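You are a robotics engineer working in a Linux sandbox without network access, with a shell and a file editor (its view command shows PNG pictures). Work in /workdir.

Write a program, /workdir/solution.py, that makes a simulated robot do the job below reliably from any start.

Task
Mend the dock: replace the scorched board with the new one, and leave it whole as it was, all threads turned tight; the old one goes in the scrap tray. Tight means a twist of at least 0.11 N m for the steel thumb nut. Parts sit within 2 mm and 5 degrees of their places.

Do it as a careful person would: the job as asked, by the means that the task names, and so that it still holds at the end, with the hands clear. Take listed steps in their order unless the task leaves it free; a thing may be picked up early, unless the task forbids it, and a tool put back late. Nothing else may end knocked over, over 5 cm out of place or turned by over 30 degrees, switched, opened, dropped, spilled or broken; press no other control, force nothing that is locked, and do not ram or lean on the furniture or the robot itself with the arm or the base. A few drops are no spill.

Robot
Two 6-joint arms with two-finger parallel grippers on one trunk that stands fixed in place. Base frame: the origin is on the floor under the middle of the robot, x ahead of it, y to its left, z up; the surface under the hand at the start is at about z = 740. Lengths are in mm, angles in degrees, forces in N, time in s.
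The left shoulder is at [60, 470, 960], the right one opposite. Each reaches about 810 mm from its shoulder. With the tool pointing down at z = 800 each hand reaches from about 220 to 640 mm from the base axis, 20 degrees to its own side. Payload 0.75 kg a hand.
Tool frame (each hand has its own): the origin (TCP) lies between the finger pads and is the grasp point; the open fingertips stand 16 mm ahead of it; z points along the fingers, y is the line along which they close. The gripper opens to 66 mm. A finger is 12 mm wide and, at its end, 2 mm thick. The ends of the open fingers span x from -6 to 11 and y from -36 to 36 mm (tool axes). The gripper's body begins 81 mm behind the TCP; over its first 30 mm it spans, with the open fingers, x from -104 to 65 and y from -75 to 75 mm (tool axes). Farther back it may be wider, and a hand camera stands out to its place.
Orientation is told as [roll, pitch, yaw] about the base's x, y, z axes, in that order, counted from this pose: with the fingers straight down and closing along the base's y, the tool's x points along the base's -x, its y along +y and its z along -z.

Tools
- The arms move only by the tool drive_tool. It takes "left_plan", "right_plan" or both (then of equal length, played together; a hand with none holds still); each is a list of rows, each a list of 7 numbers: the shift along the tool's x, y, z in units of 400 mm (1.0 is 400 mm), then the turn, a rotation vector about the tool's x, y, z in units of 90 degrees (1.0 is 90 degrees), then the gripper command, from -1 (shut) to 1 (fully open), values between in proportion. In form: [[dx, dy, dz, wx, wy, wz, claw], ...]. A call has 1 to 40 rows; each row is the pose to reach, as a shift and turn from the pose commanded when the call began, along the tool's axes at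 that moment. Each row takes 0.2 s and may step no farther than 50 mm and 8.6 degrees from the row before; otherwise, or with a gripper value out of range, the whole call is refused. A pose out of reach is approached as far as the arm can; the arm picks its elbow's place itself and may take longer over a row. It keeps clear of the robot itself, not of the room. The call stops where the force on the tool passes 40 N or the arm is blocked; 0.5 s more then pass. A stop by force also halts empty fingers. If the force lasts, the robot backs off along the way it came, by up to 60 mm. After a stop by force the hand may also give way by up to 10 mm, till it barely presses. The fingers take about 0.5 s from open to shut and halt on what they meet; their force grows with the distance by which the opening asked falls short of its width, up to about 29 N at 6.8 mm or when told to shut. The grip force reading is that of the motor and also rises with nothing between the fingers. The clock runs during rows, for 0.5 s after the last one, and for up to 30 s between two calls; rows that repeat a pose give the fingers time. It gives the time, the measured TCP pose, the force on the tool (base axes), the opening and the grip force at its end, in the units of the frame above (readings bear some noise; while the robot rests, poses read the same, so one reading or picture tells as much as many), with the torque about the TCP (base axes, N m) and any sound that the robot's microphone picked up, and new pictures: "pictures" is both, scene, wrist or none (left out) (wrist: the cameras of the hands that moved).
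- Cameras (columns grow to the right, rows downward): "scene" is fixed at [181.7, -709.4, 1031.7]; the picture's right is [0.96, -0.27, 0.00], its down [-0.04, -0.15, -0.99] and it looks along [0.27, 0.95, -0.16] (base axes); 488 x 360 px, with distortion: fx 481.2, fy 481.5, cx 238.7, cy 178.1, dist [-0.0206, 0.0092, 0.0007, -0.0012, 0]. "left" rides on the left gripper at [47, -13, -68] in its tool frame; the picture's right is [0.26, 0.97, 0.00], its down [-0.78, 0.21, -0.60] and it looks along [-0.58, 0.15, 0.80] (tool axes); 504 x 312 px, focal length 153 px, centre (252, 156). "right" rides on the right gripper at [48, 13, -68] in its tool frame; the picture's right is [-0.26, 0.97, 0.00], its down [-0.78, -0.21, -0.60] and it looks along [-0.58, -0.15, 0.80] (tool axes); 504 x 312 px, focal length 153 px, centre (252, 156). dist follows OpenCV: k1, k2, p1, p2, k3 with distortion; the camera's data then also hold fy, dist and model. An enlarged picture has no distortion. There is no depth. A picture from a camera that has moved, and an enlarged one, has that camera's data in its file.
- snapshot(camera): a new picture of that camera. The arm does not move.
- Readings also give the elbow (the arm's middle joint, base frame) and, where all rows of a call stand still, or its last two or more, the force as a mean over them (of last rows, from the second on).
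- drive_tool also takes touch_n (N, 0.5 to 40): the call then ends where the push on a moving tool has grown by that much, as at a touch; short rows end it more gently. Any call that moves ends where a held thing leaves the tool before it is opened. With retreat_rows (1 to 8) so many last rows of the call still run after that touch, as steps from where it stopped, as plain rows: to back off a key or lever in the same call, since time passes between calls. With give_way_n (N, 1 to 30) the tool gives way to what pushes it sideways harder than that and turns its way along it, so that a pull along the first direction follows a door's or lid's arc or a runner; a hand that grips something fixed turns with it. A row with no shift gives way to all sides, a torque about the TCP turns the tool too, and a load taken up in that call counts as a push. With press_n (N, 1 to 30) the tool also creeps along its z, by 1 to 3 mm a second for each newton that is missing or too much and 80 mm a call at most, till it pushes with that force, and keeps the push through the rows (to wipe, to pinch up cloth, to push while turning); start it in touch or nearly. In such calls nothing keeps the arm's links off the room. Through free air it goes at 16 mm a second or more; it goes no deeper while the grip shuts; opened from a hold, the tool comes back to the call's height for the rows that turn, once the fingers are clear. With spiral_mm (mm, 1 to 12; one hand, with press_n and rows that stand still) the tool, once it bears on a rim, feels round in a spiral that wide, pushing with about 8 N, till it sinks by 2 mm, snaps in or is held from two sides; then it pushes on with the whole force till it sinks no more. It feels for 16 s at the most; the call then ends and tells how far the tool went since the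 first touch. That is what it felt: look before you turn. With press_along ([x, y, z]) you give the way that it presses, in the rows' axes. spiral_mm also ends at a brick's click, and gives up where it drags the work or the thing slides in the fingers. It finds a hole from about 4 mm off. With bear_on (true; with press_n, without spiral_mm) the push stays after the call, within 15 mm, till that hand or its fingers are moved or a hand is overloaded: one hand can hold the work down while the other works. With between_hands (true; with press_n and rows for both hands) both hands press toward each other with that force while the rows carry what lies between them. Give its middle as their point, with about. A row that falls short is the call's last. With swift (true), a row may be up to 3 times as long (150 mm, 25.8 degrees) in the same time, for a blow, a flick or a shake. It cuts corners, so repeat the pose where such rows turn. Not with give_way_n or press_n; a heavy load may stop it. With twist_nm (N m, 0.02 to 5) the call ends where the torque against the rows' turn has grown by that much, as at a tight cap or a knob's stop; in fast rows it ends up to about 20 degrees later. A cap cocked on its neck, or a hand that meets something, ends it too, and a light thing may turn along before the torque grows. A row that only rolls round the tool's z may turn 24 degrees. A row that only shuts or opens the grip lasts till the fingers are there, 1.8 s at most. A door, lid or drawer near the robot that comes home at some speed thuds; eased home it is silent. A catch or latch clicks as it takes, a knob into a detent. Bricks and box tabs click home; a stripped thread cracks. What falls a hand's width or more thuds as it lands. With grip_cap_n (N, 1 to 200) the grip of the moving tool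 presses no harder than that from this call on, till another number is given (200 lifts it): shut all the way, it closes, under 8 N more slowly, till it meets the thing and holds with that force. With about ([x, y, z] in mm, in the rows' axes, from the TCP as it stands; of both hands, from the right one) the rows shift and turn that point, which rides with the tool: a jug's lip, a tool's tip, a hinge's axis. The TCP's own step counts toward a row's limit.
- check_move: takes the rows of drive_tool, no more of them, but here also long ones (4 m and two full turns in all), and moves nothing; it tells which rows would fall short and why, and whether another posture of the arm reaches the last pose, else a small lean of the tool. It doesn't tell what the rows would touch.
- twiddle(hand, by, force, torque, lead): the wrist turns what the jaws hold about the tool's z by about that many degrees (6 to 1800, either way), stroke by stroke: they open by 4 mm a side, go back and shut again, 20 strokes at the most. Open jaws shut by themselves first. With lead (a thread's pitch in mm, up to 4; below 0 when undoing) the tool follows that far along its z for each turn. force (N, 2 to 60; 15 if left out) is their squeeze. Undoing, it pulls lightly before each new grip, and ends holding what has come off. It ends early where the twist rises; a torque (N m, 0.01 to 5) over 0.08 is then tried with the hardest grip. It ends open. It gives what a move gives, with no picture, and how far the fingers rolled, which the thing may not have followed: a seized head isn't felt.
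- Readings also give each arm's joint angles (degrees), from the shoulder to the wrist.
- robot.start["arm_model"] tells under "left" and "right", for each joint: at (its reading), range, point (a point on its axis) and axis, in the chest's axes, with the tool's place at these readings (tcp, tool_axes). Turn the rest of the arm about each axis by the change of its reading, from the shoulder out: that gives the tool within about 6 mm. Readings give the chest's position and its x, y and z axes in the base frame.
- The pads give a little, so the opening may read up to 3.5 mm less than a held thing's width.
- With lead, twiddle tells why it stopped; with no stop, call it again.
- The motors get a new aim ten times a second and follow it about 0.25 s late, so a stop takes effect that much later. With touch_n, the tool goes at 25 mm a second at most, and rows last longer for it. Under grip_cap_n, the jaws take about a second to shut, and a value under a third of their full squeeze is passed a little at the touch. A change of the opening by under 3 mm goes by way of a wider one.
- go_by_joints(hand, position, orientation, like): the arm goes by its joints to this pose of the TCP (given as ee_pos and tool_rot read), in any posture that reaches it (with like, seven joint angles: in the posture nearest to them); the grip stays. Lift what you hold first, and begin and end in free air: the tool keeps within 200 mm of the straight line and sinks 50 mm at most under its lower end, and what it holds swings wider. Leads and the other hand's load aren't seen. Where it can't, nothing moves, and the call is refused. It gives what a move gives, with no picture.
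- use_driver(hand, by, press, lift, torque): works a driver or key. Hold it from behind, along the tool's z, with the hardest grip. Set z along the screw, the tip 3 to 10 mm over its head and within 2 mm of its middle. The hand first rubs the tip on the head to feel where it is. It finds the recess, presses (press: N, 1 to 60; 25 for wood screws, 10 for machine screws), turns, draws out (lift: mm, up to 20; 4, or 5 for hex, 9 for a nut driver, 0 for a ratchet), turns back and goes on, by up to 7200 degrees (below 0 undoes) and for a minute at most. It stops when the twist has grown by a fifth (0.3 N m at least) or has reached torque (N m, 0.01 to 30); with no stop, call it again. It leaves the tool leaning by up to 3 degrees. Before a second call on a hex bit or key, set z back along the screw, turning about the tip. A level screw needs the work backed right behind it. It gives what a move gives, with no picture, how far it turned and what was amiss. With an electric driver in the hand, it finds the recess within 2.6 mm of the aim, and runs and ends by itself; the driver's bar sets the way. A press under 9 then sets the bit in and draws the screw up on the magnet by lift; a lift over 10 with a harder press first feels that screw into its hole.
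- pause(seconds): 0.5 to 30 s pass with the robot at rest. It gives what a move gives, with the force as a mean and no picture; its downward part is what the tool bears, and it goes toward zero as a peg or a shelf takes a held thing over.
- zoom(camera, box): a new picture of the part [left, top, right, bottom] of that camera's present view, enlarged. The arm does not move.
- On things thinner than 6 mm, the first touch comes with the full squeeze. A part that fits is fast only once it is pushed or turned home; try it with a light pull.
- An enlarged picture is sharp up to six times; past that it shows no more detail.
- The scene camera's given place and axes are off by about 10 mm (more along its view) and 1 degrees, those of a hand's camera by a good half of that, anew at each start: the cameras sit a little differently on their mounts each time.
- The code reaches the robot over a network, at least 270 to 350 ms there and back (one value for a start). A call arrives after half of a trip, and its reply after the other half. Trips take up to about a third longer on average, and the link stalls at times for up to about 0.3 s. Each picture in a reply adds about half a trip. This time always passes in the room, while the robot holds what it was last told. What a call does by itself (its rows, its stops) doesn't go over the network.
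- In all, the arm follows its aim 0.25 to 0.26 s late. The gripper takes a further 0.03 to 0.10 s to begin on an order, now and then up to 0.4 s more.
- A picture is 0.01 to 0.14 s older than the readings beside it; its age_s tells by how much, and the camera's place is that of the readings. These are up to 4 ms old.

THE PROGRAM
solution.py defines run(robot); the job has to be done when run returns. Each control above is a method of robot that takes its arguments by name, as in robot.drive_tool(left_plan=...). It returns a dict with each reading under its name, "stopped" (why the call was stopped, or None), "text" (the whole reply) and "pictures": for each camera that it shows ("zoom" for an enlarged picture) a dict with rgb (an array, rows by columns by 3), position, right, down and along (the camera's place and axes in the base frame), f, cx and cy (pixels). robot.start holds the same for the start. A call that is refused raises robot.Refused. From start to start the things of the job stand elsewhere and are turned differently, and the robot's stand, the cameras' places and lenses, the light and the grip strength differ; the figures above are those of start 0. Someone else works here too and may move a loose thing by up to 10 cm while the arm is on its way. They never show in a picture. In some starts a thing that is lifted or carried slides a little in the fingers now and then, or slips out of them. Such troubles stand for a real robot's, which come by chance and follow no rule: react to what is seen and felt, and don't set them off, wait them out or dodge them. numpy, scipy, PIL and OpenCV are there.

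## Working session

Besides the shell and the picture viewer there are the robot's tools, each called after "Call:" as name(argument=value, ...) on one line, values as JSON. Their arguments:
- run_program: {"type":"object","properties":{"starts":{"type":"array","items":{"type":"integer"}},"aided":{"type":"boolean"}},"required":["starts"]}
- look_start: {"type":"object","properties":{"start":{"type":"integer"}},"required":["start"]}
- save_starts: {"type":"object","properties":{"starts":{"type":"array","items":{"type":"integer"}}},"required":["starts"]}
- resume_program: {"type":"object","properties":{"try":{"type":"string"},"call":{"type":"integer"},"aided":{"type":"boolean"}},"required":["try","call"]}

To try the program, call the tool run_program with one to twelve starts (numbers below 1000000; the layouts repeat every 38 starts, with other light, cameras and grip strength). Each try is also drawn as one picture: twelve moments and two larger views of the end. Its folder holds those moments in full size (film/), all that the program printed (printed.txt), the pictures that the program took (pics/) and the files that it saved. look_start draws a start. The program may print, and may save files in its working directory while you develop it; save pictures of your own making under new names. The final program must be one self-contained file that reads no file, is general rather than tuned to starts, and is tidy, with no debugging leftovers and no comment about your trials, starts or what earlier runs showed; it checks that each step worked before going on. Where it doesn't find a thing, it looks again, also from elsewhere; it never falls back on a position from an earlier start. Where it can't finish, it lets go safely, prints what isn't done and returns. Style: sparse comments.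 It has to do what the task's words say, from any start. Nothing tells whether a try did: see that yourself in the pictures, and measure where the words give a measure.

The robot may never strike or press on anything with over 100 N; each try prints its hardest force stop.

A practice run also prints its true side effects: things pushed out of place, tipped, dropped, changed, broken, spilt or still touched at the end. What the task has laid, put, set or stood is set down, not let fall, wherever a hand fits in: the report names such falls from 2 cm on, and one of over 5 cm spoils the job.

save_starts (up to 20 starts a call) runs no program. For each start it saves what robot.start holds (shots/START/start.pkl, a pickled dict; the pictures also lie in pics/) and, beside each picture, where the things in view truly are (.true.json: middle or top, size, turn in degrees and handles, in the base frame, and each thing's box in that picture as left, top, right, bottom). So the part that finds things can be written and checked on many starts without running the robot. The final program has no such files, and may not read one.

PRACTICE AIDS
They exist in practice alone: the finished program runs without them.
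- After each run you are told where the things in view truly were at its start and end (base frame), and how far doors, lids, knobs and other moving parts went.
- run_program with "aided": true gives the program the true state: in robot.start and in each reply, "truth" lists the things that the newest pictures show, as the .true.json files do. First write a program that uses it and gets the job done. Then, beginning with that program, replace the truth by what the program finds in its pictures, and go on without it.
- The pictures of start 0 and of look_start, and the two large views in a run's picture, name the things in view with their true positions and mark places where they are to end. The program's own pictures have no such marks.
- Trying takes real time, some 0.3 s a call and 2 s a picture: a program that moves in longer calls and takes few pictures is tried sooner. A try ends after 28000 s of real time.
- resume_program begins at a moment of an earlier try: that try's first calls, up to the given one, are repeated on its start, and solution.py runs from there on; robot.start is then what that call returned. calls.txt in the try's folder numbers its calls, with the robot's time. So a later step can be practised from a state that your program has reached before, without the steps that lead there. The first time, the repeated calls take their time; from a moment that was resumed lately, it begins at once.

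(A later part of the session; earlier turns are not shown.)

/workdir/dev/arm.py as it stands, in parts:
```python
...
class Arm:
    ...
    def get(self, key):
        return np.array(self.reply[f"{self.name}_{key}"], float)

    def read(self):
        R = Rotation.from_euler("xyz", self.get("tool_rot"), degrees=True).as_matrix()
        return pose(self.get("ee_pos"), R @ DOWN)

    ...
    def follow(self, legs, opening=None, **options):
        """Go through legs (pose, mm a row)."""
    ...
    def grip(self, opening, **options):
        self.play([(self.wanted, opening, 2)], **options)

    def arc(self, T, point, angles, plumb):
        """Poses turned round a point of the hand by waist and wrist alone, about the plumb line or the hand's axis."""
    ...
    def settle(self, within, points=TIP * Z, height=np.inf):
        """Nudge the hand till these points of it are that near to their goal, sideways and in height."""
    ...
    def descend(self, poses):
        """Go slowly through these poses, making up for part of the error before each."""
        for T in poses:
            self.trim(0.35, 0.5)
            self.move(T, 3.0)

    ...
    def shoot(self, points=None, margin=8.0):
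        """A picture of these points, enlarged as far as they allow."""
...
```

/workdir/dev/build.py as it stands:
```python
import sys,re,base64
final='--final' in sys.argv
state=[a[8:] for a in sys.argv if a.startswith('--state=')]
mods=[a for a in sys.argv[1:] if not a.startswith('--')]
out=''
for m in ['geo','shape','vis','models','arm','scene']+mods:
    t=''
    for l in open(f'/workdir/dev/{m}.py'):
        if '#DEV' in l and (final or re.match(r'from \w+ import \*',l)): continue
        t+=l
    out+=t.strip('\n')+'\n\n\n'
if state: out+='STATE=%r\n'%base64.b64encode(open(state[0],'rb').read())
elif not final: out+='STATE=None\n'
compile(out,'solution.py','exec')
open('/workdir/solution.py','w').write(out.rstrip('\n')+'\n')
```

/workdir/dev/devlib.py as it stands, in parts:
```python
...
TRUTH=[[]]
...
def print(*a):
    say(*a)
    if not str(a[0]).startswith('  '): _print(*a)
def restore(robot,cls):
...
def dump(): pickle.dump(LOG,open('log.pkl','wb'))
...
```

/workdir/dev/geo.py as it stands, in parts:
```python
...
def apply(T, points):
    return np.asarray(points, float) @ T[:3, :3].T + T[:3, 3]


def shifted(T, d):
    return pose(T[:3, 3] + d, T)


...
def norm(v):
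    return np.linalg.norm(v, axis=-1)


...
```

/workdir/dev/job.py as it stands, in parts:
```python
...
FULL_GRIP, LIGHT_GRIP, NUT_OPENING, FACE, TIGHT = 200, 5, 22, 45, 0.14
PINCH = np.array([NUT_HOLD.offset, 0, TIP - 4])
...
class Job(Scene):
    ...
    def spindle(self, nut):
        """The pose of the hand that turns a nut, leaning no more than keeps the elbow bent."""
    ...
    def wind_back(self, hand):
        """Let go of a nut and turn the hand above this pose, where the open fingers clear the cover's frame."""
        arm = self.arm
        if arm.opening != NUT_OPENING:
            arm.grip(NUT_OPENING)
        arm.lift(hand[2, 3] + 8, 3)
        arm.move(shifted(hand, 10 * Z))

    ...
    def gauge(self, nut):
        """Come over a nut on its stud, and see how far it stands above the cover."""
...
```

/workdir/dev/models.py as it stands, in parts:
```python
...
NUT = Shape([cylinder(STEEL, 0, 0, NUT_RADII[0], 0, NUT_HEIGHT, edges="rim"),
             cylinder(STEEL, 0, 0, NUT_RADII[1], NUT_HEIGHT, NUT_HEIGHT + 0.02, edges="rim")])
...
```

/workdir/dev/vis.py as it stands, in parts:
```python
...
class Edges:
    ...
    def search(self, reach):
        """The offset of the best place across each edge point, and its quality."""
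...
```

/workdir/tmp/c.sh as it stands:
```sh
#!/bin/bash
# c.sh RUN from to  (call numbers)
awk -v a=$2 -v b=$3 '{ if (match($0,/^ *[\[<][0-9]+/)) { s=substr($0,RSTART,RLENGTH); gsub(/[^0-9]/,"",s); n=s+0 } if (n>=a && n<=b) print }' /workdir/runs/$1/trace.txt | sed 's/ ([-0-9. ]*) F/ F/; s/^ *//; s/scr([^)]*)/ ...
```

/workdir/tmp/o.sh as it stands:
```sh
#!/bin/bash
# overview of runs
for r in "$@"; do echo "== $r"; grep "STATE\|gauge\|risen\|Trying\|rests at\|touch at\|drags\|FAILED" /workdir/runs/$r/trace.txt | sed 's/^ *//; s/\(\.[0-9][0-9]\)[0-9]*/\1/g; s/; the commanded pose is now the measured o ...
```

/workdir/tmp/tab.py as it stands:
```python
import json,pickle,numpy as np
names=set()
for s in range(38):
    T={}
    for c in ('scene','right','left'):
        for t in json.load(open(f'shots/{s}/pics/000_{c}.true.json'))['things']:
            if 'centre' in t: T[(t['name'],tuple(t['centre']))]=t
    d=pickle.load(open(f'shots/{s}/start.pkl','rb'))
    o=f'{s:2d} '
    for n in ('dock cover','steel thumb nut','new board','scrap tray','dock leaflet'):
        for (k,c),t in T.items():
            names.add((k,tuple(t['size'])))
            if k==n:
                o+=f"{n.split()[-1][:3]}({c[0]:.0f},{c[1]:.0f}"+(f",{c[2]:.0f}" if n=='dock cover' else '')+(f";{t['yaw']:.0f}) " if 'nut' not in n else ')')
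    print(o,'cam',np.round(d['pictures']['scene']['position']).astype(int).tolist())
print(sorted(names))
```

```bash
cd /workdir; python3 tmp/tab.py | head -45
```

```text
 0 cov(380,45,768;-90) nut(380,100)nut(380,-5)boa(465,-90;-156) tra(405,204;13) lea(655,-64;-95)  cam [182, -709, 1032]
 1 cov(480,95,768;-90) nut(480,150)nut(480,45)boa(372,216;71) tra(596,243;-88)  cam [185, -651, 1105]
 2 cov(430,45,768;-90) nut(430,100)nut(430,-5)boa(284,-54;-167) tra(546,79;-99)  cam [153, -771, 1089]
 3 cov(380,145,768;-90) nut(380,200)nut(380,95)boa(263,157;141) tra(495,259;-103) lea(689,88;-98)  cam [277, 788, 1360]
 4 cov(430,95,768;-90) nut(430,150)nut(430,45)boa(394,-52;132) tra(563,113;-104)  cam [271, -626, 1356]
 5 cov(480,95,768;-90) nut(480,150)nut(480,45)boa(377,-83;175) tra(364,91;27) lea(682,42;-105)  cam [283, 678, 1356]
 6 cov(430,45,768;-90) nut(430,100)nut(430,-5)boa(472,-142;161) tra(563,112;-87)  cam [366, 614, 1347]
 7 cov(380,145,768;-90) nut(380,200)nut(380,95)boa(270,201;179) tra(504,95;-94) lea(725,117;-104)  cam [10, 760, 1351]
 8 cov(480,-55,768;-90) nut(480,0)nut(480,-105)boa(326,-202;126) tra(348,66;-174)  cam [199, 677, 1080]
 9 cov(480,-55,768;-90) nut(480,0)nut(480,-105)boa(320,12;143) tra(609,37;-77)  cam [283, -147, 1729]
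10 cov(380,95,768;-90) nut(380,150)nut(380,45)boa(310,-87;-117) tra(513,102;-84)  cam [260, 826, 1060]
11 cov(430,-55,768;-90) nut(430,0)nut(430,-105)boa(278,-44;141) tra(528,39;-79)  cam [-166, 497, 1228]
12 cov(430,95,768;-90) nut(430,150)nut(430,45)boa(262,31;17) tra(548,214;-82) lea(776,56;-106)  cam [-136, -468, 1225]
13 cov(430,145,768;-90) nut(430,200)nut(430,95)boa(307,154;118) tra(541,277;-68)  cam [-41, 829, 1149]
14 cov(430,95,768;-90) nut(430,150)nut(430,45)boa(277,155;169) tra(537,181;-85)  cam [121, 341, 1701]
15 cov(430,-5,768;-90) nut(430,50)nut(430,-55)boa(540,-2;139) tra(531,131;-84)  cam [137, 591, 1314]
16 cov(380,95,768;-90) nut(380,150)nut(380,45)boa(287,233;-87) tra(501,213;-101) lea(697,39;-97)  cam [22, 715, 1321]
17 cov(430,-5,768;-90) nut(430,50)nut(430,-55)boa(330,-146;-2) tra(307,32;-103) lea(635,-71;-81)  cam [-237, 492, 1164]
18 cov(430,95,768;-90) nut(430,150)nut(430,45)boa(294,60;27) tra(580,149;-106)  cam [-190, -458, 1125]
19 cov(530,95,768;-90) nut(530,150)nut(530,45)boa(470,-49;99) tra(403,148;-130)  cam [249, 791, 1094]
20 cov(430,45,768;-90) nut(430,100)nut(430,-5)boa(280,61;120) tra(561,200;-90)  cam [210, 67, 1717]
21 cov(480,95,768;-90) nut(480,150)nut(480,45)boa(380,70;-63) tra(530,233;-11)  cam [5, 782, 1138]
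22 cov(430,-55,768;-90) nut(430,0)nut(430,-105)boa(344,-220;-118) tra(573,86;-81)  cam [162, 702, 1070]
23 cov(380,95,768;-90) nut(380,150)nut(380,45)boa(334,-82;-73) tra(505,134;-99) lea(705,15;-98)  cam [288, 730, 1338]
24 cov(380,145,768;-90) nut(380,200)nut(380,95)boa(309,288;-7) tra(485,299;-89) lea(694,32;-102)  cam [324, 1008, 1042]
25 cov(430,45,768;-90) nut(430,100)nut(430,-5)boa(279,-122;178) tra(549,170;-88) lea(736,-2;-98)  cam [382, 800, 1164]
26 cov(380,45,768;-90) nut(380,100)nut(380,-5)boa(287,184;105) tra(495,158;-84) lea(677,36;-85)  cam [198, -700, 1051]
27 cov(380,145,768;-90) nut(380,200)nut(380,95)boa(336,-56;-68) tra(397,295;153) lea(670,139;-88)  cam [258, -608, 1033]
28 cov(480,95,768;-90) nut(480,150)nut(480,45)boa(370,-113;-116) tra(588,205;-86)  cam [287, 823, 1064]
29 cov(430,95,768;-90) nut(430,150)nut(430,45)boa(466,-72;69) tra(536,231;-76) lea(727,74;-96)  cam [164, 724, 1214]
30 cov(430,95,768;-90) nut(430,150)nut(430,45)boa(298,9;144) tra(578,234;-76)  cam [169, 916, 1106]
31 cov(480,45,768;-90) nut(480,100)nut(480,-5)boa(359,-12;113) tra(589,198;-85)  cam [-196, -413, 1035]
32 cov(380,95,768;-90) nut(380,150)nut(380,45)boa(338,-74;99) tra(328,252;-158) lea(622,3;-82)  cam [310, -696, 1055]
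33 cov(380,145,768;-90) nut(380,200)nut(380,95)boa(282,-4;-21) tra(492,271;-73) lea(691,11;-82)  cam [-3, 806, 1227]
34 cov(480,45,768;-90) nut(480,100)nut(480,-5)boa(384,-70;88) tra(612,166;-94)  cam [169, -567, 1304]
35 cov(480,45,768;-90) nut(480,100)nut(480,-5)boa(332,-1;29) tra(358,168;-53)  cam [383, -688, 1242]
36 cov(330,95,768;-90) nut(330,150)nut(330,45)boa(316,-125;-168) tra(439,197;-76) lea(657,48;-79)  cam [338, -726, 1040]
37 cov(430,-55,768;-90) nut(430,0)nut(430,-105)boa(494,-192;-104) tra(461,90;23)  cam [419, -708, 1369]
[('dock base', (130.0, 56.0, 43.0)), ('dock cover', (130.0, 56.0, 33.0)), ('dock leaflet', (420.0, 193.0, 265.0)), ('middle frame', (150.0, 128.0, 23.0)), ('new board', (82.0, 42.0, 15.0)), ('scrap tray', (125.0, 85.0, 20.0)), ('steel thumb nut', (15.0, 15.0, 11.0))]
```

Call:
run_program(starts=[171,186,178,188,157,160], aided=true)

```text
start 171: the program ran to its end; ended at 1479 s after 929 calls; force stops 0; side effects: none; picture: runs/048_start171/film.png
truly, at the start (base frame, mm): new board middle [470.0, -49.0, 748.0], turned 99.0 degrees; dock cover middle [530.0, 95.0, 768.0], turned -90.0 degrees; steel thumb nut middle [530.0, 150.0, 784.0], turned -90.0 degrees; steel thumb nut middle [530.0, 45.0, 784.0], turned -90.0 degrees; scrap tray top [403.0, 148.0, 744.0], turned -130.0 degrees; scrap tray middle [403.0, 148.0, 750.0], turned -130.0 degrees; dock base middle [530.0, 95.0, 766.0], turned -90.0 degrees
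truly, at the end (base frame, mm): new board middle [530.0, 95.0, 765.0], turned -90.0 degrees; dock cover middle [529.0, 95.0, 768.0], turned -91.0 degrees; steel thumb nut middle [531.0, 150.0, 784.0], turned -60.0 degrees; steel thumb nut middle [530.0, 45.0, 784.0], turned -67.0 degrees; scorched board middle [405.0, 146.0, 752.0], turned 51.0 degrees; scrap tray top [403.0, 148.0, 744.0], turned -130.0 degrees; scrap tray middle [403.0, 148.0, 750.0], turned -130.0 degrees; middle frame middle [640.0, -430.0, 751.0], turned -92.0 degrees

start 186: the program ran to its end; ended at 1297 s after 858 calls; force stops 0; side effects: none; picture: runs/048_start186/film.png
truly, at the start (base frame, mm): new board middle [384.0, -70.0, 748.0], turned 88.0 degrees; dock cover middle [480.0, 45.0, 768.0], turned -90.0 degrees; steel thumb nut middle [480.0, 100.0, 784.0], turned -90.0 degrees; steel thumb nut middle [480.0, -5.0, 784.0], turned -90.0 degrees; scrap tray top [612.0, 166.0, 744.0], turned -94.0 degrees; dock base middle [480.0, 45.0, 766.0], turned -90.0 degrees; scrap tray middle [612.0, 166.0, 750.0], turned -94.0 degrees
truly, at the end (base frame, mm): new board middle [480.0, 45.0, 765.0], turned -90.0 degrees; dock cover middle [480.0, 44.0, 768.0], turned -91.0 degrees; steel thumb nut middle [480.0, 100.0, 784.0], turned -68.0 degrees; steel thumb nut middle [479.0, -5.0, 784.0], turned -69.0 degrees; scorched board middle [613.0, 171.0, 752.0], turned -84.0 degrees; scrap tray top [612.0, 166.0, 744.0], turned -94.0 degrees; middle frame middle [590.0, -480.0, 751.0], turned -92.0 degrees

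start 178: the program ran to its end; ended at 1211 s after 804 calls; force stops 0; side effects: none; picture: runs/048_start178/film.png
truly, at the start (base frame, mm): new board middle [287.0, 184.0, 748.0], turned 105.0 degrees; dock cover middle [380.0, 45.0, 768.0], turned -90.0 degrees; steel thumb nut middle [380.0, 100.0, 784.0], turned -90.0 degrees; steel thumb nut middle [380.0, -5.0, 784.0], turned -90.0 degrees; scrap tray top [496.0, 158.0, 744.0], turned -84.0 degrees; dock base middle [380.0, 45.0, 766.0], turned -90.0 degrees; scrap tray middle [496.0, 158.0, 750.0], turned -84.0 degrees; dock leaflet middle [677.0, 35.0, 873.0], turned -85.0 degrees
truly, at the end (base frame, mm): dock cover middle [380.0, 46.0, 768.0], turned -91.0 degrees; steel thumb nut middle [381.0, 100.0, 784.0], turned -84.0 degrees; steel thumb nut middle [380.0, -5.0, 784.0], turned -79.0 degrees; scorched board middle [498.0, 158.0, 752.0], turned -84.0 degrees; scrap tray top [496.0, 157.0, 744.0], turned -84.0 degrees; middle frame middle [490.0, -480.0, 751.0], turned -92.0 degrees; scrap tray middle [496.0, 157.0, 750.0], turned -84.0 degrees; screen unit middle [620.0, -490.0, 746.0], turned -88.0 degrees; back shell middle [495.0, -700.0, 763.0], turned -90.0 degrees; dock base middle [380.0, 45.0, 766.0], turned -91.0 degrees

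start 188: the program ran to its end; ended at 1134 s after 774 calls; force stops 0; side effects: none; picture: runs/048_start188/film.png
truly, at the start (base frame, mm): new board middle [316.0, -125.0, 748.0], turned -168.0 degrees; dock cover middle [330.0, 95.0, 768.0], turned -90.0 degrees; steel thumb nut middle [330.0, 150.0, 784.0], turned -90.0 degrees; steel thumb nut middle [330.0, 45.0, 784.0], turned -90.0 degrees; scrap tray top [439.0, 197.0, 744.0], turned -76.0 degrees; dock base middle [330.0, 95.0, 766.0], turned -90.0 degrees; scrap tray middle [439.0, 197.0, 750.0], turned -76.0 degrees; dock leaflet middle [657.0, 48.0, 873.0], turned -79.0 degrees
truly, at the end (base frame, mm): new board middle [330.0, 95.0, 765.0], turned -90.0 degrees; dock cover middle [330.0, 95.0, 768.0], turned -90.0 degrees; steel thumb nut middle [331.0, 150.0, 784.0], turned -82.0 degrees; steel thumb nut middle [329.0, 45.0, 784.0], turned -88.0 degrees; scorched board middle [441.0, 196.0, 752.0], turned -77.0 degrees; scrap tray top [439.0, 197.0, 744.0], turned -76.0 degrees; middle frame middle [440.0, -430.0, 751.0], turned -92.0 degrees; scrap tray middle [439.0, 197.0, 750.0], turned -76.0 degrees; screen unit middle [570.0, -440.0, 746.0], turned -88.0 degrees; back shell middle [445.0, -650.0, 763.0], turned -90.0 degrees; dock base middle [330.0, 95.0, 766.0], turned -91.0 degrees

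start 157: the program ran to its end; ended at 1267 s after 835 calls; force stops 0; side effects: none; picture: runs/048_start157/film.png
truly, at the start (base frame, mm): new board middle [378.0, -83.0, 748.0], turned 175.0 degrees; dock cover middle [480.0, 95.0, 768.0], turned -90.0 degrees; steel thumb nut middle [480.0, 150.0, 784.0], turned -90.0 degrees; steel thumb nut middle [480.0, 45.0, 784.0], turned -90.0 degrees; scrap tray top [364.0, 91.0, 744.0], turned 27.0 degrees; scrap tray middle [364.0, 91.0, 750.0], turned 27.0 degrees; dock base middle [480.0, 95.0, 766.0], turned -90.0 degrees; dock leaflet middle [682.0, 42.0, 873.0], turned -105.0 degrees
truly, at the end (base frame, mm): new board middle [480.0, 94.0, 765.0], turned -91.0 degrees; dock cover middle [479.0, 94.0, 768.0], turned -91.0 degrees; steel thumb nut middle [480.0, 150.0, 784.0], turned -66.0 degrees; steel thumb nut middle [479.0, 45.0, 784.0], turned -73.0 degrees; scorched board middle [364.0, 91.0, 752.0], turned 27.0 degrees; scrap tray top [364.0, 91.0, 744.0], turned 27.0 degrees; middle frame middle [590.0, -430.0, 751.0], turned -92.0 degrees; scrap tray middle [364.0, 91.0, 750.0], turned 27.0 degrees; dock base middle [480.0, 95.0, 766.0], turned -91.0 degrees

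start 160: the program ran to its end; ended at 1261 s after 789 calls; force stops 0; side effects: none; picture: runs/048_start160/film.png
truly, at the start (base frame, mm): new board middle [326.0, -202.0, 748.0], turned 126.0 degrees; dock cover middle [480.0, -55.0, 768.0], turned -90.0 degrees; steel thumb nut middle [480.0, 0.0, 784.0], turned -90.0 degrees; steel thumb nut middle [480.0, -105.0, 784.0], turned -90.0 degrees; scrap tray top [348.0, 66.0, 744.0], turned -174.0 degrees; scrap tray middle [348.0, 66.0, 750.0], turned -174.0 degrees; dock base middle [480.0, -55.0, 766.0], turned -90.0 degrees; dock leaflet middle [698.0, -159.0, 873.0], turned -108.0 degrees
truly, at the end (base frame, mm): new board middle [480.0, -55.0, 765.0], turned -91.0 degrees; dock cover middle [479.0, -54.0, 768.0], turned -91.0 degrees; steel thumb nut middle [481.0, 0.0, 784.0], turned -73.0 degrees; steel thumb nut middle [479.0, -105.0, 784.0], turned -82.0 degrees; scorched board middle [348.0, 68.0, 752.0], turned -174.0 degrees; scrap tray top [348.0, 66.0, 744.0], turned -174.0 degrees; scrap tray middle [348.0, 66.0, 750.0], turned -174.0 degrees; middle frame middle [590.0, -580.0, 751.0], turned -92.0 degrees
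```

```bash
cd /workdir; for s in 171 186 178 188 157 160; do cat runs/048_start$s/printed.txt; done; tmp/o.sh 048_start{171,186,178,188,157,160}
```

```text
== 048_start171
 S52:1 t72.7
 S52:2 t72.7
gauge 0.2 of 0.0|gauge 4.6 of 4.7|risen 200 4|touch at 1.8| S189:3 t306.7
gauge 0.2 of 0.0|gauge 4.3 of 4.7|risen 160 0|touch at -0.9| S336:4 t543.5
touch at -2.2| S380:5 t607.3
drags 0.86 0.64 3.05|drags 0.84 0.47 10.39|touch at -1.0| S424:6 t671.0
touch at 0.4|touch at 2.8|rests at [[0.7,-1.2,0.4],[0.9,-1.2,0.7]]| S532:7 t840.8
touch at 1.8|rests at [[0.1,-1.7,0.3],[-0.6,-1.7,0.5]]| S616:8 t972.9
rests at [[2.3,-1.3,4.9]]|rests at [[-0.6,0.9,0.7]]|gauge 5.3 of 4.8|gauge 0.2 of 0.0|gauge 0.2 of 0.0| S781:9 t1234.5
rests at [[0.3,0.1,0.2]]|gauge 5.0 of 4.8|gauge 0.1 of 0.0|gauge 0.2 of 0.0| S927:10 t1472.5

== 048_start186
 S51:1 t69.0
 S51:2 t69.0
gauge 0.0 of 0.0|gauge 4.7 of 4.7|risen 200 24|touch at -0.6| S189:3 t291.4
gauge -0.2 of 0.0|gauge 4.5 of 4.7|risen 168 0|touch at 0.6| S326:4 t511.6
touch at 1.0| S367:5 t567.6
drags 0.81 0.80 0.39|drags 0.83 0.57 6.28|touch at -0.2| S408:6 t623.7
touch at -0.2|rests at [[1.4,-0.5,0.1],[1.0,-0.5,0.4]]| S486:7 t738.1
rests at [[6.1,-3.6,13.2],[4.9,-3.6,12.4]]|rests at [[-0.1,1.2,1.0],[0.3,1.2,0.3]]| S551:8 t822.0
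rests at [[-0.4,0.2,-0.0]]|gauge 4.9 of 4.8|gauge -0.1 of 0.0|gauge 0.0 of 0.0| S701:9 t1054.3
rests at [[1.4,0.4,0.2]]|gauge 4.6 of 4.8|gauge -0.1 of 0.0|gauge -0.1 of 0.0| S856:10 t1290.9

== 048_start178
 S53:1 t67.5
 S53:2 t67.5
gauge 0.4 of 0.0|gauge 5.1 of 4.7|risen 34 0|touch at 0.4| S184:3 t272.7
gauge -0.6 of 0.0|gauge 4.4 of 4.7|risen 63 0|touch at 0.1| S322:4 t487.1
touch at -0.0| S362:5 t545.5
drags 0.67 0.90 2.30|drags 0.75 0.69 12.90|touch at -0.9| S405:6 t603.4
rests at [[4.0,-4.7,7.5],[4.5,-4.7,7.6]]|rests at [[0.2,0.4,0.8],[0.1,0.5,1.0]]| S455:7 t670.6
rests at [[-1.1,-1.1,0.7],[-1.3,-1.1,0.1]]| S497:8 t733.7
rests at [[0.5,0.4,-0.0]]|gauge 4.6 of 4.8|gauge -0.1 of 0.0|gauge -0.4 of 0.0| S641:9 t961.4
rests at [[0.6,-0.2,0.1]]|gauge 5.0 of 4.8|gauge 0.1 of 0.0|gauge 0.2 of 0.0| S802:10 t1205.2

== 048_start188
 S53:1 t64.7
 S53:2 t64.7
gauge -0.1 of 0.0|gauge 4.5 of 4.7|risen 85 0|touch at 1.9| S186:3 t267.8
gauge 0.5 of 0.0|gauge 5.1 of 4.7|risen 100 0|touch at 1.6| S319:4 t469.8
touch at -3.4| S360:5 t529.8
drags 0.81 0.75 0.86|drags 0.79 0.54 9.81|touch at -1.5| S401:6 t583.7
rests at [[-0.5,0.9,0.7],[-0.1,0.9,0.4]]| S439:7 t637.0
rests at [[0.1,0.2,0.8],[-0.0,0.2,1.0]]| S482:8 t698.5
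rests at [[2.0,-0.2,-1.2]]|gauge 5.2 of 4.8|gauge 0.3 of 0.0|gauge 0.2 of 0.0| S625:9 t916.1
rests at [[0.9,0.1,-0.4]]|gauge 4.9 of 4.8|gauge -0.6 of 0.0|gauge -0.4 of 0.0| S772:10 t1129.2

== 048_start157
 S52:1 t69.2
 S52:2 t69.2
gauge -0.1 of 0.0|gauge 4.5 of 4.7|risen 200 6|touch at -0.1| S197:3 t299.3
gauge 1.0 of 0.0|gauge 5.4 of 4.7|risen 64 0|touch at 2.4| S330:4 t512.1
touch at -0.7| S373:5 t571.1
drags 0.78 0.82 1.22|drags 0.79 0.70 9.49|touch at -1.3| S415:6 t628.6
touch at 2.2|rests at [[-0.2,0.5,0.0],[-0.3,0.5,-0.0]]| S486:7 t734.4
rests at [[1.1,-1.5,1.1],[0.9,-1.5,1.6]]| S536:8 t801.2
rests at [[0.1,0.5,0.9]]|gauge 5.6 of 4.8|gauge 0.3 of 0.0|gauge -0.4 of 0.0| S682:9 t1033.0
rests at [[1.3,-0.6,-0.5]]|gauge 4.4 of 4.8|gauge -0.2 of 0.0|gauge -0.4 of 0.0| S833:10 t1261.6

== 048_start160
 S51:1 t71.1
 S51:2 t71.1
gauge 0.3 of 0.0|gauge 5.0 of 4.7|risen 154 0|touch at 0.8| S188:3 t295.2
gauge 0.3 of 0.0|gauge 4.7 of 4.7|risen 200 0|touch at 3.6| S323:4 t519.7
touch at -0.2| S364:5 t581.8
drags 0.74 0.52 5.57|drags 0.80 0.50 10.94|touch at -0.6| S406:6 t642.5
rests at [[-0.1,-0.0,0.0],[0.0,-0.0,-0.3]]| S446:7 t701.5
rests at [[-0.6,-0.3,-0.3],[-0.3,-0.3,-0.3]]| S489:8 t766.0
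rests at [[0.5,1.0,-0.7]]|gauge 5.0 of 4.8|gauge 0.4 of 0.0|gauge 0.2 of 0.0| S643:9 t1017.8
rests at [[-0.6,-0.1,0.0]]|gauge 5.0 of 4.8|gauge 0.1 of 0.0|gauge 0.4 of 0.0| S787:10 t1255.2
```

View /workdir/runs/048_start171/film.png

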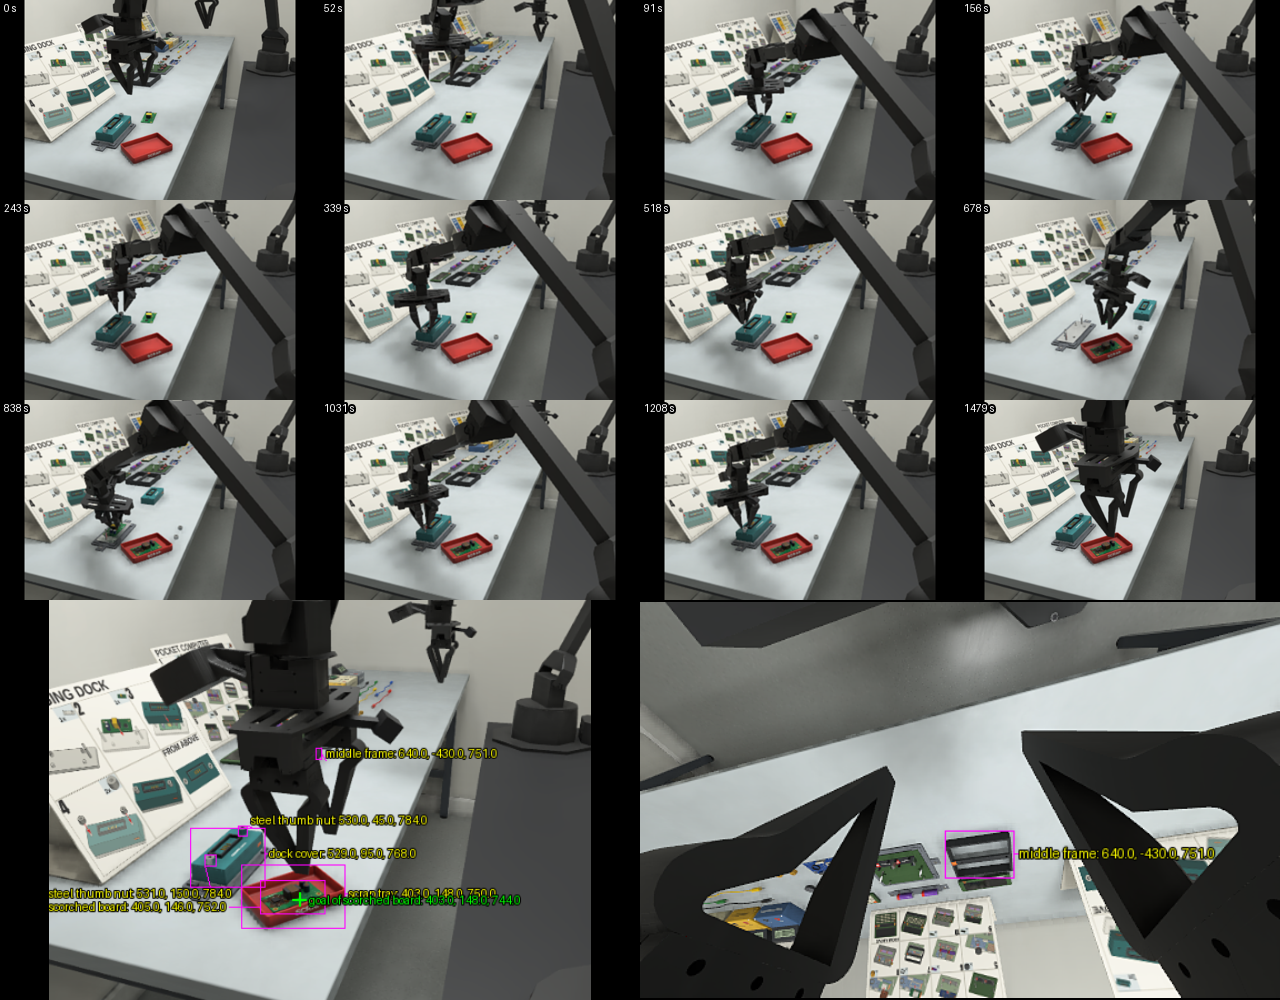

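```bash
cd /workdir; tmp/c.sh 048_start171 742 781 170; cat tmp/s.py; ls runs/048_start171; tail -5 runs/048_start171/calls.txt
```

```text
[742] 1172.0 l (528.4 151.7 780.2) e(-1.1 0.7 -2.5) F(-1.7 0.2 -2.0) Tz 0.01 q7 114.9 gap 22.5
[743] 1173.1 l (530.6 150.7 780.8) e(1.2 -0.3 -1.9) F(10.6 -6.7 -2.9) Tz 0.04 q7 114.9 gap 22.5
[744] 1174.5 l (530.8 151.2 780.5) e(1.3 0.2 -2.2) F(4.4 -2.9 -0.4) Tz -0.04 q7 114.8 gap 13.5
[745] 1178.7 l (527.6 148.2 780.4) e(-0.0 0.4 -2.3) F(4.9 -3.8 0.3) Tz 0.07 q7 -110.0 gap 13.5
stroke -225 lean 1
TRUE new(529 95 765;-90,0) cov(529 95 769;-90,0) ste(530 150 785;-33,0) ste(341 62 745;-56,0) bas(530 95 767;-90,0) 
[747] 1180.7 l (527.5 148.3 780.5) e(-0.1 0.5 -2.2) F(-0.2 0.0 -0.7) Tz 0.01 q7 -110.3 gap 22.5
[748] 1183.2 l (528.1 147.7 815.4) e(0.5 -0.2 -0.6) F(0.9 0.0 -3.6) Tz -0.01 q7 -110.3 gap 22.5
[749] 1185.5 l (511.5 89.6 832.7) e(0.5 1.6 -3.3) F(-9.8 8.1 -1.1) Tz 0.0 q7 8.7 gap 22.5
<750> FITTED_COVER 0.99 0.98 at (528.4 93.8 752.0) -90.4 tilt 0.1 moved (-1.7 -0.4 -0.0) (0.0 0.1 -1.3)
[751] 1188.1 l (531.5 148.4 814.8) e(0.7 0.9 -1.8) F(10.3 -7.0 -1.9) Tz -0.03 q7 2.6 gap 22.5
[752] 1189.8 l (530.1 149.0 805.1) e(-0.6 1.5 -1.5) F(-3.1 1.5 1.3) Tz 0.0 q7 2.4 gap 22.5
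<753> NUT 0.97 0.95 at (529.3 149.3 779.6) -90.4 tilt 0.0 moved (0.4 0.6 0.6) (-0.0 -0.0 -0.0)
[754] 1192.1 l (530.9 148.7 794.3) e(-0.3 0.6 -1.3) F(-2.4 1.8 2.3) Tz 0.01 q7 2.2 gap 22.5
<755> NUT 0.97 0.94 at (529.7 149.2 779.2) -90.4 tilt 0.0 moved (0.4 -0.1 0.2) (-0.0 0.0 0.0)
gauge 0.2 of 0.0
TRUE new(529 95 765;-90,0) cov(529 95 768;-90,0) ste(530 150 784;-33,0) ste(341 62 745;-56,0) bas(530 95 766;-90,0) 
[756] 1194.0 l (534.2 150.1 792.2) e(2.3 1.3 -0.3) F(1.1 -0.6 1.8) Tz 0.02 q7 26.0 gap 22.5
[757] 1195.5 l (530.9 150.8 782.8) e(-1.0 2.1 -2.8) F(-6.9 5.0 0.4) Tz 0.03 q7 26.0 gap 22.5
[758] 1196.6 l (531.0 150.0 781.8) e(-0.9 1.2 -0.8) F(-5.0 4.0 1.4) Tz 0.0 q7 26.2 gap 22.5
[759] 1197.9 l (531.7 148.5 781.7) e(-0.2 -0.3 -0.8) F(5.6 -3.7 0.9) Tz -0.03 q7 26.2 gap 13.0
[760] 1203.1 l (531.5 147.9 781.8) e(0.6 0.6 -0.9) F(0.4 -0.5 0.0) Tz 0.0 q7 1.4 gap 13.0 stopped in row 10: TWIST
stroke -45 lean 3
TRUE new(530 95 765;-90,0) cov(529 94 768;-91,0) ste(531 150 784;-55,0) ste(341 62 745;-56,0) bas(530 95 766;-91,0) 
[762] 1205.1 l (531.3 148.0 780.1) e(-0.3 0.1 -1.7) F(6.8 -3.7 -0.5) Tz -0.03 q7 1.7 gap 22.0
[763] 1206.8 l (529.6 148.9 789.9) e(-1.9 1.0 -5.4) F(-0.4 -0.8 -3.6) Tz 0.03 q7 1.8 gap 22.0
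[764] 1207.9 l (530.2 148.4 794.6) e(-1.3 0.5 -4.3) F(1.4 -0.2 -4.1) Tz 0.01 q7 1.8 gap 22.0
[765] 1209.2 l (533.0 148.2 794.5) e(1.1 -0.6 2.0) F(3.3 -2.2 1.5) Tz 0.0 q7 26.0 gap 22.0
[766] 1210.7 l (530.7 149.9 781.4) e(-1.1 1.2 -4.2) F(-2.1 1.5 2.4) Tz 0.03 q7 26.3 gap 22.0
[767] 1211.8 l (531.0 149.6 780.7) e(-0.8 0.9 -1.9) F(-0.7 0.3 1.5) Tz -0.04 q7 26.3 gap 22.0
[768] 1213.1 l (531.0 148.9 780.4) e(-0.9 0.1 -2.2) F(7.1 -4.3 3.5) Tz 0.03 q7 26.2 gap 13.8
[769] 1218.1 l (530.6 148.6 780.5) e(-0.4 1.3 -2.2) F(-0.8 0.6 -0.3) Tz 0.09 q7 -19.8 gap 13.8
stroke -45 lean 3
TRUE new(530 95 765;-90,0) cov(529 95 768;-91,0) ste(531 150 784;-60,0) ste(341 62 745;-56,0) bas(530 95 767;-91,0) 
[771] 1220.1 l (530.2 149.1 780.6) e(-0.8 1.8 -2.1) F(-5.2 2.8 -0.2) Tz 0.02 q7 -20.7 gap 21.8
[772] 1222.7 l (530.6 148.1 812.6) e(-0.4 0.8 -3.4) F(-0.1 -0.7 -3.4) Tz -0.01 q7 -20.6 gap 21.8
[773] 1223.9 l (531.6 147.9 814.0) e(1.0 -0.2 1.4) F(5.6 -3.5 0.3) Tz -0.02 q7 -20.6 gap 21.8
[774] 1225.6 l (531.2 108.8 833.5) e(-0.4 0.8 -2.5) F(-9.7 7.4 -0.5) Tz 0.0 q7 6.2 gap 21.8
<775> FITTED_COVER 0.99 0.98 at (529.0 93.5 751.9) -90.6 tilt 0.2 moved (-0.4 -0.7 -0.1) (0.2 -0.2 -0.2)
[776] 1228.0 l (532.4 146.3 815.9) e(1.3 -0.6 -0.7) F(10.2 -7.8 -1.1) Tz 0.0 q7 2.9 gap 21.8
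[777] 1229.7 l (532.2 147.4 806.5) e(1.1 0.4 -0.1) F(1.5 -1.3 2.1) Tz 0.05 q7 2.5 gap 21.8
<778> NUT 0.95 0.89 at (529.9 148.9 779.4) -90.6 tilt 0.0 moved (0.6 0.7 0.4) (-0.0 0.0 -0.0)
[779] 1232.0 l (531.8 147.9 797.4) e(0.1 0.2 1.8) F(1.8 -0.6 2.2) Tz 0.04 q7 2.5 gap 21.8
<780> NUT 0.96 0.92 at (530.2 149.4 779.2) -90.6 tilt 0.0 moved (0.3 0.4 0.2) (-0.0 -0.0 0.0)
gauge 0.2 of 0.0
TRUE new(530 95 765;-90,0) cov(529 95 768;-91,0) ste(531 150 784;-60,0) ste(341 62 745;-56,0) bas(530 95 766;-91,0) 
[781] 1234.5 l (530.0 148.8 813.1) e(-1.7 1.2 -2.9) F(0.0 -0.6 -4.0) Tz 0.03 q7 2.8 gap 21.8
STATE 781 9 1234.5
TRUE new(530 95 765;-90,0) cov(529 95 768;-91,0) ste(531 150 784;-60,0) ste(341 62 745;-56,0) bas(530 95 766;-91,0) 
STEP tighten the first thumb nut
plan thumb nut left cost 4.4 lean 16 [529.16  44.37 783.8 ] -42 True
import sys,re
for r in sys.argv[1:]:
    L=open(f'/workdir/runs/{r}/trace.txt').read().split('\n'); print('==',r)
    for i,l in enumerate(L):
        l=l.strip()
        if l.startswith('stroke'):
            g=lambda s:re.search(r'e\([^)]*\)',s)[0]
            t=re.findall(r'(?:cov|ste)\([^)]*\)',L[i+1]); p=L[i-1].split()
            t=[x for x in t if x.startswith('cov') or abs(float(x.split()[1])-float(p[4]))<20]
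            print(p[0],p[1],l[7:],g(L[i-2]),g(L[i-1]),re.search(r'Tz.*',L[i-1])[0][:44].replace('stopped in ',''),*t)
        elif re.match('gauge|risen|Trying|rests|FAIL|touch',l): print(l[:120])
calls.txt
film
film.png
log.pkl
pics
printed.txt
solution.py
state_189.pkl
state_336.pkl
state_380.pkl
state_424.pkl
state_52.pkl
state_532.pkl
state_616.pkl
state_781.pkl
state_927.pkl
trace.txt
925 1469.9 s drive_tool
926 1470.3 s zoom
927 1472.5 s drive_tool
928 1474.0 s drive_tool
929 1478.3 s drive_tool
```

```bash
cd /workdir; for s in 171 186 178 188 157 160; do python3 tmp/s.py 048_start$s | awk '/^==/{print} /^\[/{a[n++]=$0} /^gauge/{ if (n>0 && a[n-1] ~ / -45 /) for(i=(n>4?n-4:0);i<n;i++) print a[i]; n=0; }' | sed 's/e([^)]*)//g' | cut -c1-150; done
```

```text
== 048_start171
[760] 1203.1 -45 lean 3   Tz 0.0 q7 1.4 gap 13.0 row 10 (le cov(529 94 768;-91,0) st
[769] 1218.1 -45 lean 3   Tz 0.09 q7 -19.8 gap 13.8 cov(529 95 768;-91,0) st
[905] 1439.6 -45 lean 18   Tz 0.0 q7 -2.9 gap 13.2 row 11 (l cov(530 94 768;-90,0) st
[914] 1455.3 -45 lean 18   Tz 0.11 q7 -24.1 gap 13.8 cov(529 95 770;-91,1) st
== 048_start186
[681] 1025.2 -45 lean 1   Tz 0.02 q7 -5.6 gap 13.1 row 12 ( cov(480 45 768;-90,0) st
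[689] 1039.2 -45 lean 1   Tz 0.15 q7 -20.7 gap 13.8 cov(480 44 768;-91,0) st
[833] 1260.0 -45 lean 15   Tz -0.02 q7 5.8 gap 13.1 row 11 ( cov(480 44 768;-91,0) st
[844] 1276.6 -45 lean 15   Tz 0.13 q7 25.9 gap 13.8 cov(480 44 769;-91,0) st
== 048_start178
[620] 931.6 -45 lean 0   Tz -0.01 q7 -15.5 gap 13.1 row 14 cov(379 46 768;-90,0) st
[629] 945.5 -45 lean 0   Tz 0.2 q7 -24.0 gap 13.1 cov(380 46 768;-91,0) st
[773] 1163.4 -45 lean 3   Tz 0.08 q7 -25.5 gap 13.8 cov(380 46 769;-91,0) st
[781] 1175.8 -45 lean 3   Tz -0.03 q7 -5.1 gap 13.1 row 10  cov(380 46 768;-91,0) st
[790] 1190.2 -45 lean 3   Tz 0.1 q7 -25.3 gap 13.8 cov(380 46 768;-91,0) st
== 048_start188
[605] 888.4 -45 lean 0   Tz -0.1 q7 0.8 gap 12.8 row 11 (l cov(330 95 768;-89,0) st
[613] 901.7 -45 lean 0   Tz -0.07 q7 -9.0 gap 12.8 row 15  cov(330 95 768;-90,0) st
[751] 1101.7 -45 lean 0   Tz -0.06 q7 7.7 gap 12.8 row 8 (l cov(330 94 768;-90,0) st
[760] 1115.5 -45 lean 0   Tz -0.02 q7 -8.6 gap 12.8 row 14  cov(330 95 768;-90,0) st
== 048_start157
[660] 1001.1 -45 lean 0   Tz -0.01 q7 -5.0 gap 12.9 row 11  cov(479 95 768;-91,0) st
[669] 1016.5 -45 lean 0   Tz 0.22 q7 -20.9 gap 13.5 cov(479 94 768;-91,0) st
[808] 1227.3 -45 lean 8   Tz -0.01 q7 -1.9 gap 12.9 row 10  cov(479 95 769;-91,0) st
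[821] 1246.7 -45 lean 8   Tz 0.14 q7 -22.8 gap 13.7 cov(479 94 768;-91,0) st
== 048_start160
[621] 984.1 -45 lean 17   Tz -0.03 q7 3.0 gap 12.9 row 11 ( cov(479 -54 768;-90,0) st
[630] 999.9 -45 lean 17   Tz 0.0 q7 14.2 gap 12.9 row 15 (r cov(479 -54 768;-90,0) st
[766] 1223.2 -45 lean 0   Tz -0.03 q7 -3.6 gap 12.9 row 9 ( cov(479 -54 768;-91,0) st
[775] 1239.3 -45 lean 0   Tz 0.28 q7 18.7 gap 13.3 cov(479 -54 768;-91,0) st
```

```bash
cd /workdir; cat > tmp/tt.py <<'E'
import sys,re
for r in sys.argv[1:]:
    L=open(f'/workdir/runs/{r}/trace.txt').read().split('\n'); print('==',r)
    out=[]
    for i,l in enumerate(L):
        l=l.strip()
        if l.startswith('stroke') or l.startswith('gauge'):
            t=re.findall(r'ste\(([^)]*)\)',L[i+1])
            k=i-1
            while not L[k].strip().startswith('['): k-=1
            p=L[k].split()
            t=[x for x in t if abs(float(x.split()[1])-float(p[4]))<20 and abs(float(x.split()[0])-float(p[3][1:]))<20]
            t=t[0].split(' ',2)[2] if t else '?'
            if l.startswith('gauge'):
                out.append('G '+t)
                if len(out)>2 and '-45' in out[-2]: print(' | '.join(out))
                out=['G '+t]
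            else: out.append(l.split()[1]+' '+t+(' TW' if 'torque' in L[k] else ' Tz'+re.search(r'Tz (\S+)',L[k])[1])+' g'+re.search(r'gap (\S+)',L[k])[1])
E
python3 tmp/tt.py 048_start{171,186,178,188,157,160}
```

```text
== 048_start171
G 784;-33,0 | -45 784;-55,0 TW g13.0 | -45 784;-60,0 Tz0.09 g13.8 | G 784;-60,0
G 784;-35,0 | -45 784;-61,0 TW g13.2 | -45 787;-68,1 Tz0.11 g13.8 | G 784;-67,0
== 048_start186
G 784;-40,0 | -45 784;-67,0 TW g13.1 | -45 784;-68,0 Tz0.15 g13.8 | G 784;-69,0
G 784;-38,0 | -45 784;-66,0 TW g13.1 | -45 785;-69,0 Tz0.13 g13.8 | G 784;-69,0
== 048_start178
G 784;-47,0 | -45 784;-80,0 TW g13.1 | -45 784;-84,0 Tz0.2 g13.1 | G 784;-84,0
G 784;-53,0 | -45 785;-77,0 Tz0.08 g13.8 | -45 784;-77,0 TW g13.1 | -45 784;-79,0 Tz0.1 g13.8 | G 784;-79,0
== 048_start188
G 784;-48,0 | -45 784;-73,0 TW g12.8 | -45 784;-82,0 TW g12.8 | G 784;-82,0
G 784;-57,0 | -45 784;-75,0 TW g12.8 | -45 784;-88,0 TW g12.8 | G 784;-88,0
== 048_start157
G 789;-135,0 | 45 789;-91,0 Tz0.0 g13.5 | 45 789;-45,0 Tz0.0 g13.5 | G 784;-90,0
G 784;-36,0 | -45 784;-61,0 TW g12.9 | -45 784;-66,0 Tz0.22 g13.5 | G 784;-67,0
G 784;-40,0 | -45 785;-66,0 TW g12.9 | -45 784;-73,0 Tz0.14 g13.7 | G 784;-73,0
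== 048_start160
G 784;-37,0 | -45 784;-65,0 TW g12.9 | -45 784;-73,0 TW g12.9 | G 784;-73,0
G 784;-48,0 | -45 784;-68,0 TW g12.9 | -45 784;-81,0 Tz0.28 g13.3 | G 784;-82,0
```

```bash
cd /workdir/dev; cat > e24.py <<'E'
def run(robot):
    job, done = restore(robot, Job)
    try:
        nut = job.nuts[0]
        arm = job.arm
        job.gauge(nut)
        for angle in (45, -45, -45):
            start, *arc = arm.arc(job.spindle(nut), PINCH, np.linspace(-angle / 2, angle / 2, 17), True)
            job.wind_back(start)
            arm.descend([shifted(start, 3 * Z), start])
            arm.settle(2.0, height=2.0)
            arm.way[1] = 0.15
            arm.grip(0, grip_cap_n=FULL_GRIP)
            for T in arc:
                arm.follow([(T, 30)])
                ts = [arm.get("wrist_torque")]
                for _ in range(3):
                    ts.append(np.array(robot.pause(seconds=0.5)[arm.name + "_wrist_torque"]))
                arm.shoot(apply(nut.T, NUT.points), 60)
                t = [t for t in TRUTH[0] if 'nut' in t['name'] and norm(np.array(t['centre'][:2]) - nut.T[:2, 3]) < 20]
                c = [t for t in TRUTH[0] if 'cover' in t['name']]
                print("X", angle, "q7", arm.get("joint angles")[6], "gap", arm.gap, "T", np.mean(ts, 0), "F", arm.get("contact_force"), "nut", t and t[0]['yaw'], "cover", c and c[0]['yaw'])
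        arm.grip(NUT_OPENING)
    finally:
        dump()
E
python3 build.py devlib job e24 --state=../runs/048_start171/state_927.pkl
```

```text
(no output)
```

Call:
resume_program(try="048_start171", call=927, aided=true)

```text
start 171: the program ran to its end; ended at 1792 s after 268 calls; force stops 0; side effects: none; picture: runs/049_start171/film.png
truly, at the start (base frame, mm): new board middle [470.0, -49.0, 748.0], turned 99.0 degrees; dock cover middle [530.0, 95.0, 768.0], turned -90.0 degrees; steel thumb nut middle [530.0, 150.0, 784.0], turned -90.0 degrees; steel thumb nut middle [530.0, 45.0, 784.0], turned -90.0 degrees; scrap tray top [403.0, 148.0, 744.0], turned -130.0 degrees; scrap tray middle [403.0, 148.0, 750.0], turned -130.0 degrees; dock base middle [530.0, 95.0, 766.0], turned -90.0 degrees
truly, at the end (base frame, mm): new board middle [530.0, 95.0, 765.0], turned -90.0 degrees; dock cover middle [529.0, 95.0, 768.0], turned -91.0 degrees; steel thumb nut middle [531.0, 150.0, 784.0], turned -59.0 degrees; steel thumb nut middle [529.0, 45.0, 784.0], turned -72.0 degrees; scorched board middle [405.0, 146.0, 752.0], turned 51.0 degrees; scrap tray top [403.0, 148.0, 744.0], turned -130.0 degrees; dock base middle [530.0, 95.0, 766.0], turned -91.0 degrees; scrap tray middle [403.0, 148.0, 750.0], turned -130.0 degrees; dock leaflet middle [783.0, -9.0, 873.0], turned -90.0 degrees; middle frame middle [640.0, -430.0, 751.0], turned -92.0 degrees
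05] F [-2.5  1.7  2.3] nut -49.0 cover -91.0
X -45 q7 17.4 gap 13.0 T [0.15 0.16 0.06] F [ 0.9 -0.3  1.1] nut -52.0 cover -90.0
X -45 q7 13.7 gap 13.0 T [0.12 0.14 0.06] F [ 0.1 -1.4  0.2] nut -53.0 cover -90.0
X -45 q7 10.7 gap 13.0 T [0.01 0.04 0.07] F [ 2.4 -3.   1.6] nut -56.0 cover -90.0
X -45 q7 7.2 gap 13.0 T [-0.06 -0.06  0.09] F [ 1.8 -2.8  4.2] nut -58.0 cover -90.0
X -45 q7 3.6 gap 13.0 T [0.11 0.16 0.08] F [ 5.7 -6.1  4.6] nut -60.0 cover -90.0
X -45 q7 0.4 gap 13.0 T [-0.12 -0.11  0.08] F [-5.5  4.2  0.1] nut -63.0 cover -91.0
X -45 q7 -3.1 gap 13.0 T [-0.12 -0.08  0.1 ] F [-2.1  0.3  3.2] nut -64.0 cover -91.0
X -45 q7 -6.4 gap 13.2 T [-0.07 -0.08  0.11] F [ 5.3 -5.1  0.6] nut -65.0 cover -91.0
X -45 q7 -10.0 gap 13.5 T [0.03 0.05 0.08] F [ 2.9 -2.8  1. ] nut -65.0 cover -91.0
X -45 q7 -13.5 gap 13.5 T [0.02 0.02 0.08] F [ 2.1 -2.4 -0.6] nut -66.0 cover -91.0
X -45 q7 -17.0 gap 13.8 T [-0.02 -0.07  0.1 ] F [ 0.  -0.1 -0.2] nut -66.0 cover -91.0
X -45 q7 -20.5 gap 13.8 T [-0.05 -0.09  0.1 ] F [-0.6  0.8  0.3] nut -67.0 cover -91.0
X -45 q7 -24.0 gap 13.8 T [-0.06 -0.13  0.09] F [-4.9  3.3 -0.1] nut -67.0 cover -91.0
X -45 q7 27.1 gap 13.8 T [0.18 0.11 0.05] F [ 5.  -4.5  1.6] nut -67.0 cover -90.0
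X -45 q7 23.5 gap 13.8 T [0.12 0.02 0.06] F [ 3.3 -3.3  2. ] nut -68.0 cover -91.0
X -45 q7 20.4 gap 13.8 T [0.16 0.09 0.03] F [ 8.2 -7.2  2.9] nut -68.0 cover -91.0
X -45 q7 16.3 gap 13.8 T [0.18 0.07 0.04] F [ 7.6 -7.5  2.5] nut -68.0 cover -91.0
X -45 q7 13.2 gap 13.5 T [-0.11 -0.15 -0.01] F [-4.1  2.4  0.5] nut -67.0 cover -90.0
X -45 q7 9.9 gap 13.5 T [-0.05 -0.12 -0.01] F [ 1.2 -0.8  0.6] nut -67.0 cover -90.0
X -45 q7 6.2 gap 13.0 T [ 0.05  0.08 -0.01] F [ 1.  -0.4  0.6] nut -67.0 cover -90.0
X -45 q7 3.1 gap 13.0 T [0.   0.01 0.03] F [-5.1  4.3  0. ] nut -67.0 cover -90.0
X -45 q7 -0.1 gap 13.0 T [-0.07 -0.15  0.07] F [-2.   2.4  0.2] nut -68.0 cover -91.0
X -45 q7 -3.4 gap 13.0 T [0.01 0.01 0.07] F [ 4.8 -4.   2.6] nut -68.0 cover -91.0
X -45 q7 -6.7 gap 13.0 T [-0.13 -0.13  0.13] F [-5.5  3.9  0.2] nut -69.0 cover -91.0
X -45 q7 -9.9 gap 13.0 T [-0.09 -0.14  0.14] F [-4.7  4.7 -0.2] nut -70.0 cover -91.0
X -45 q7 -13.5 gap 13.2 T [-0.1  -0.15  0.11] F [ 0.5 -0.8  1.6] nut -71.0 cover -91.0
X -45 q7 -17.0 gap 13.5 T [0.01 0.04 0.11] F [ 2.5 -2.9  0.2] nut -71.0 cover -91.0
X -45 q7 -20.5 gap 13.5 T [-0.09 -0.15  0.12] F [-0.4  0.5  0.8] nut -72.0 cover -91.0
X -45 q7 -24.0 gap 13.5 T [0.03 0.16 0.07] F [ 2.5 -2.7  0.7] nut -72.0 cover -91.0
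```

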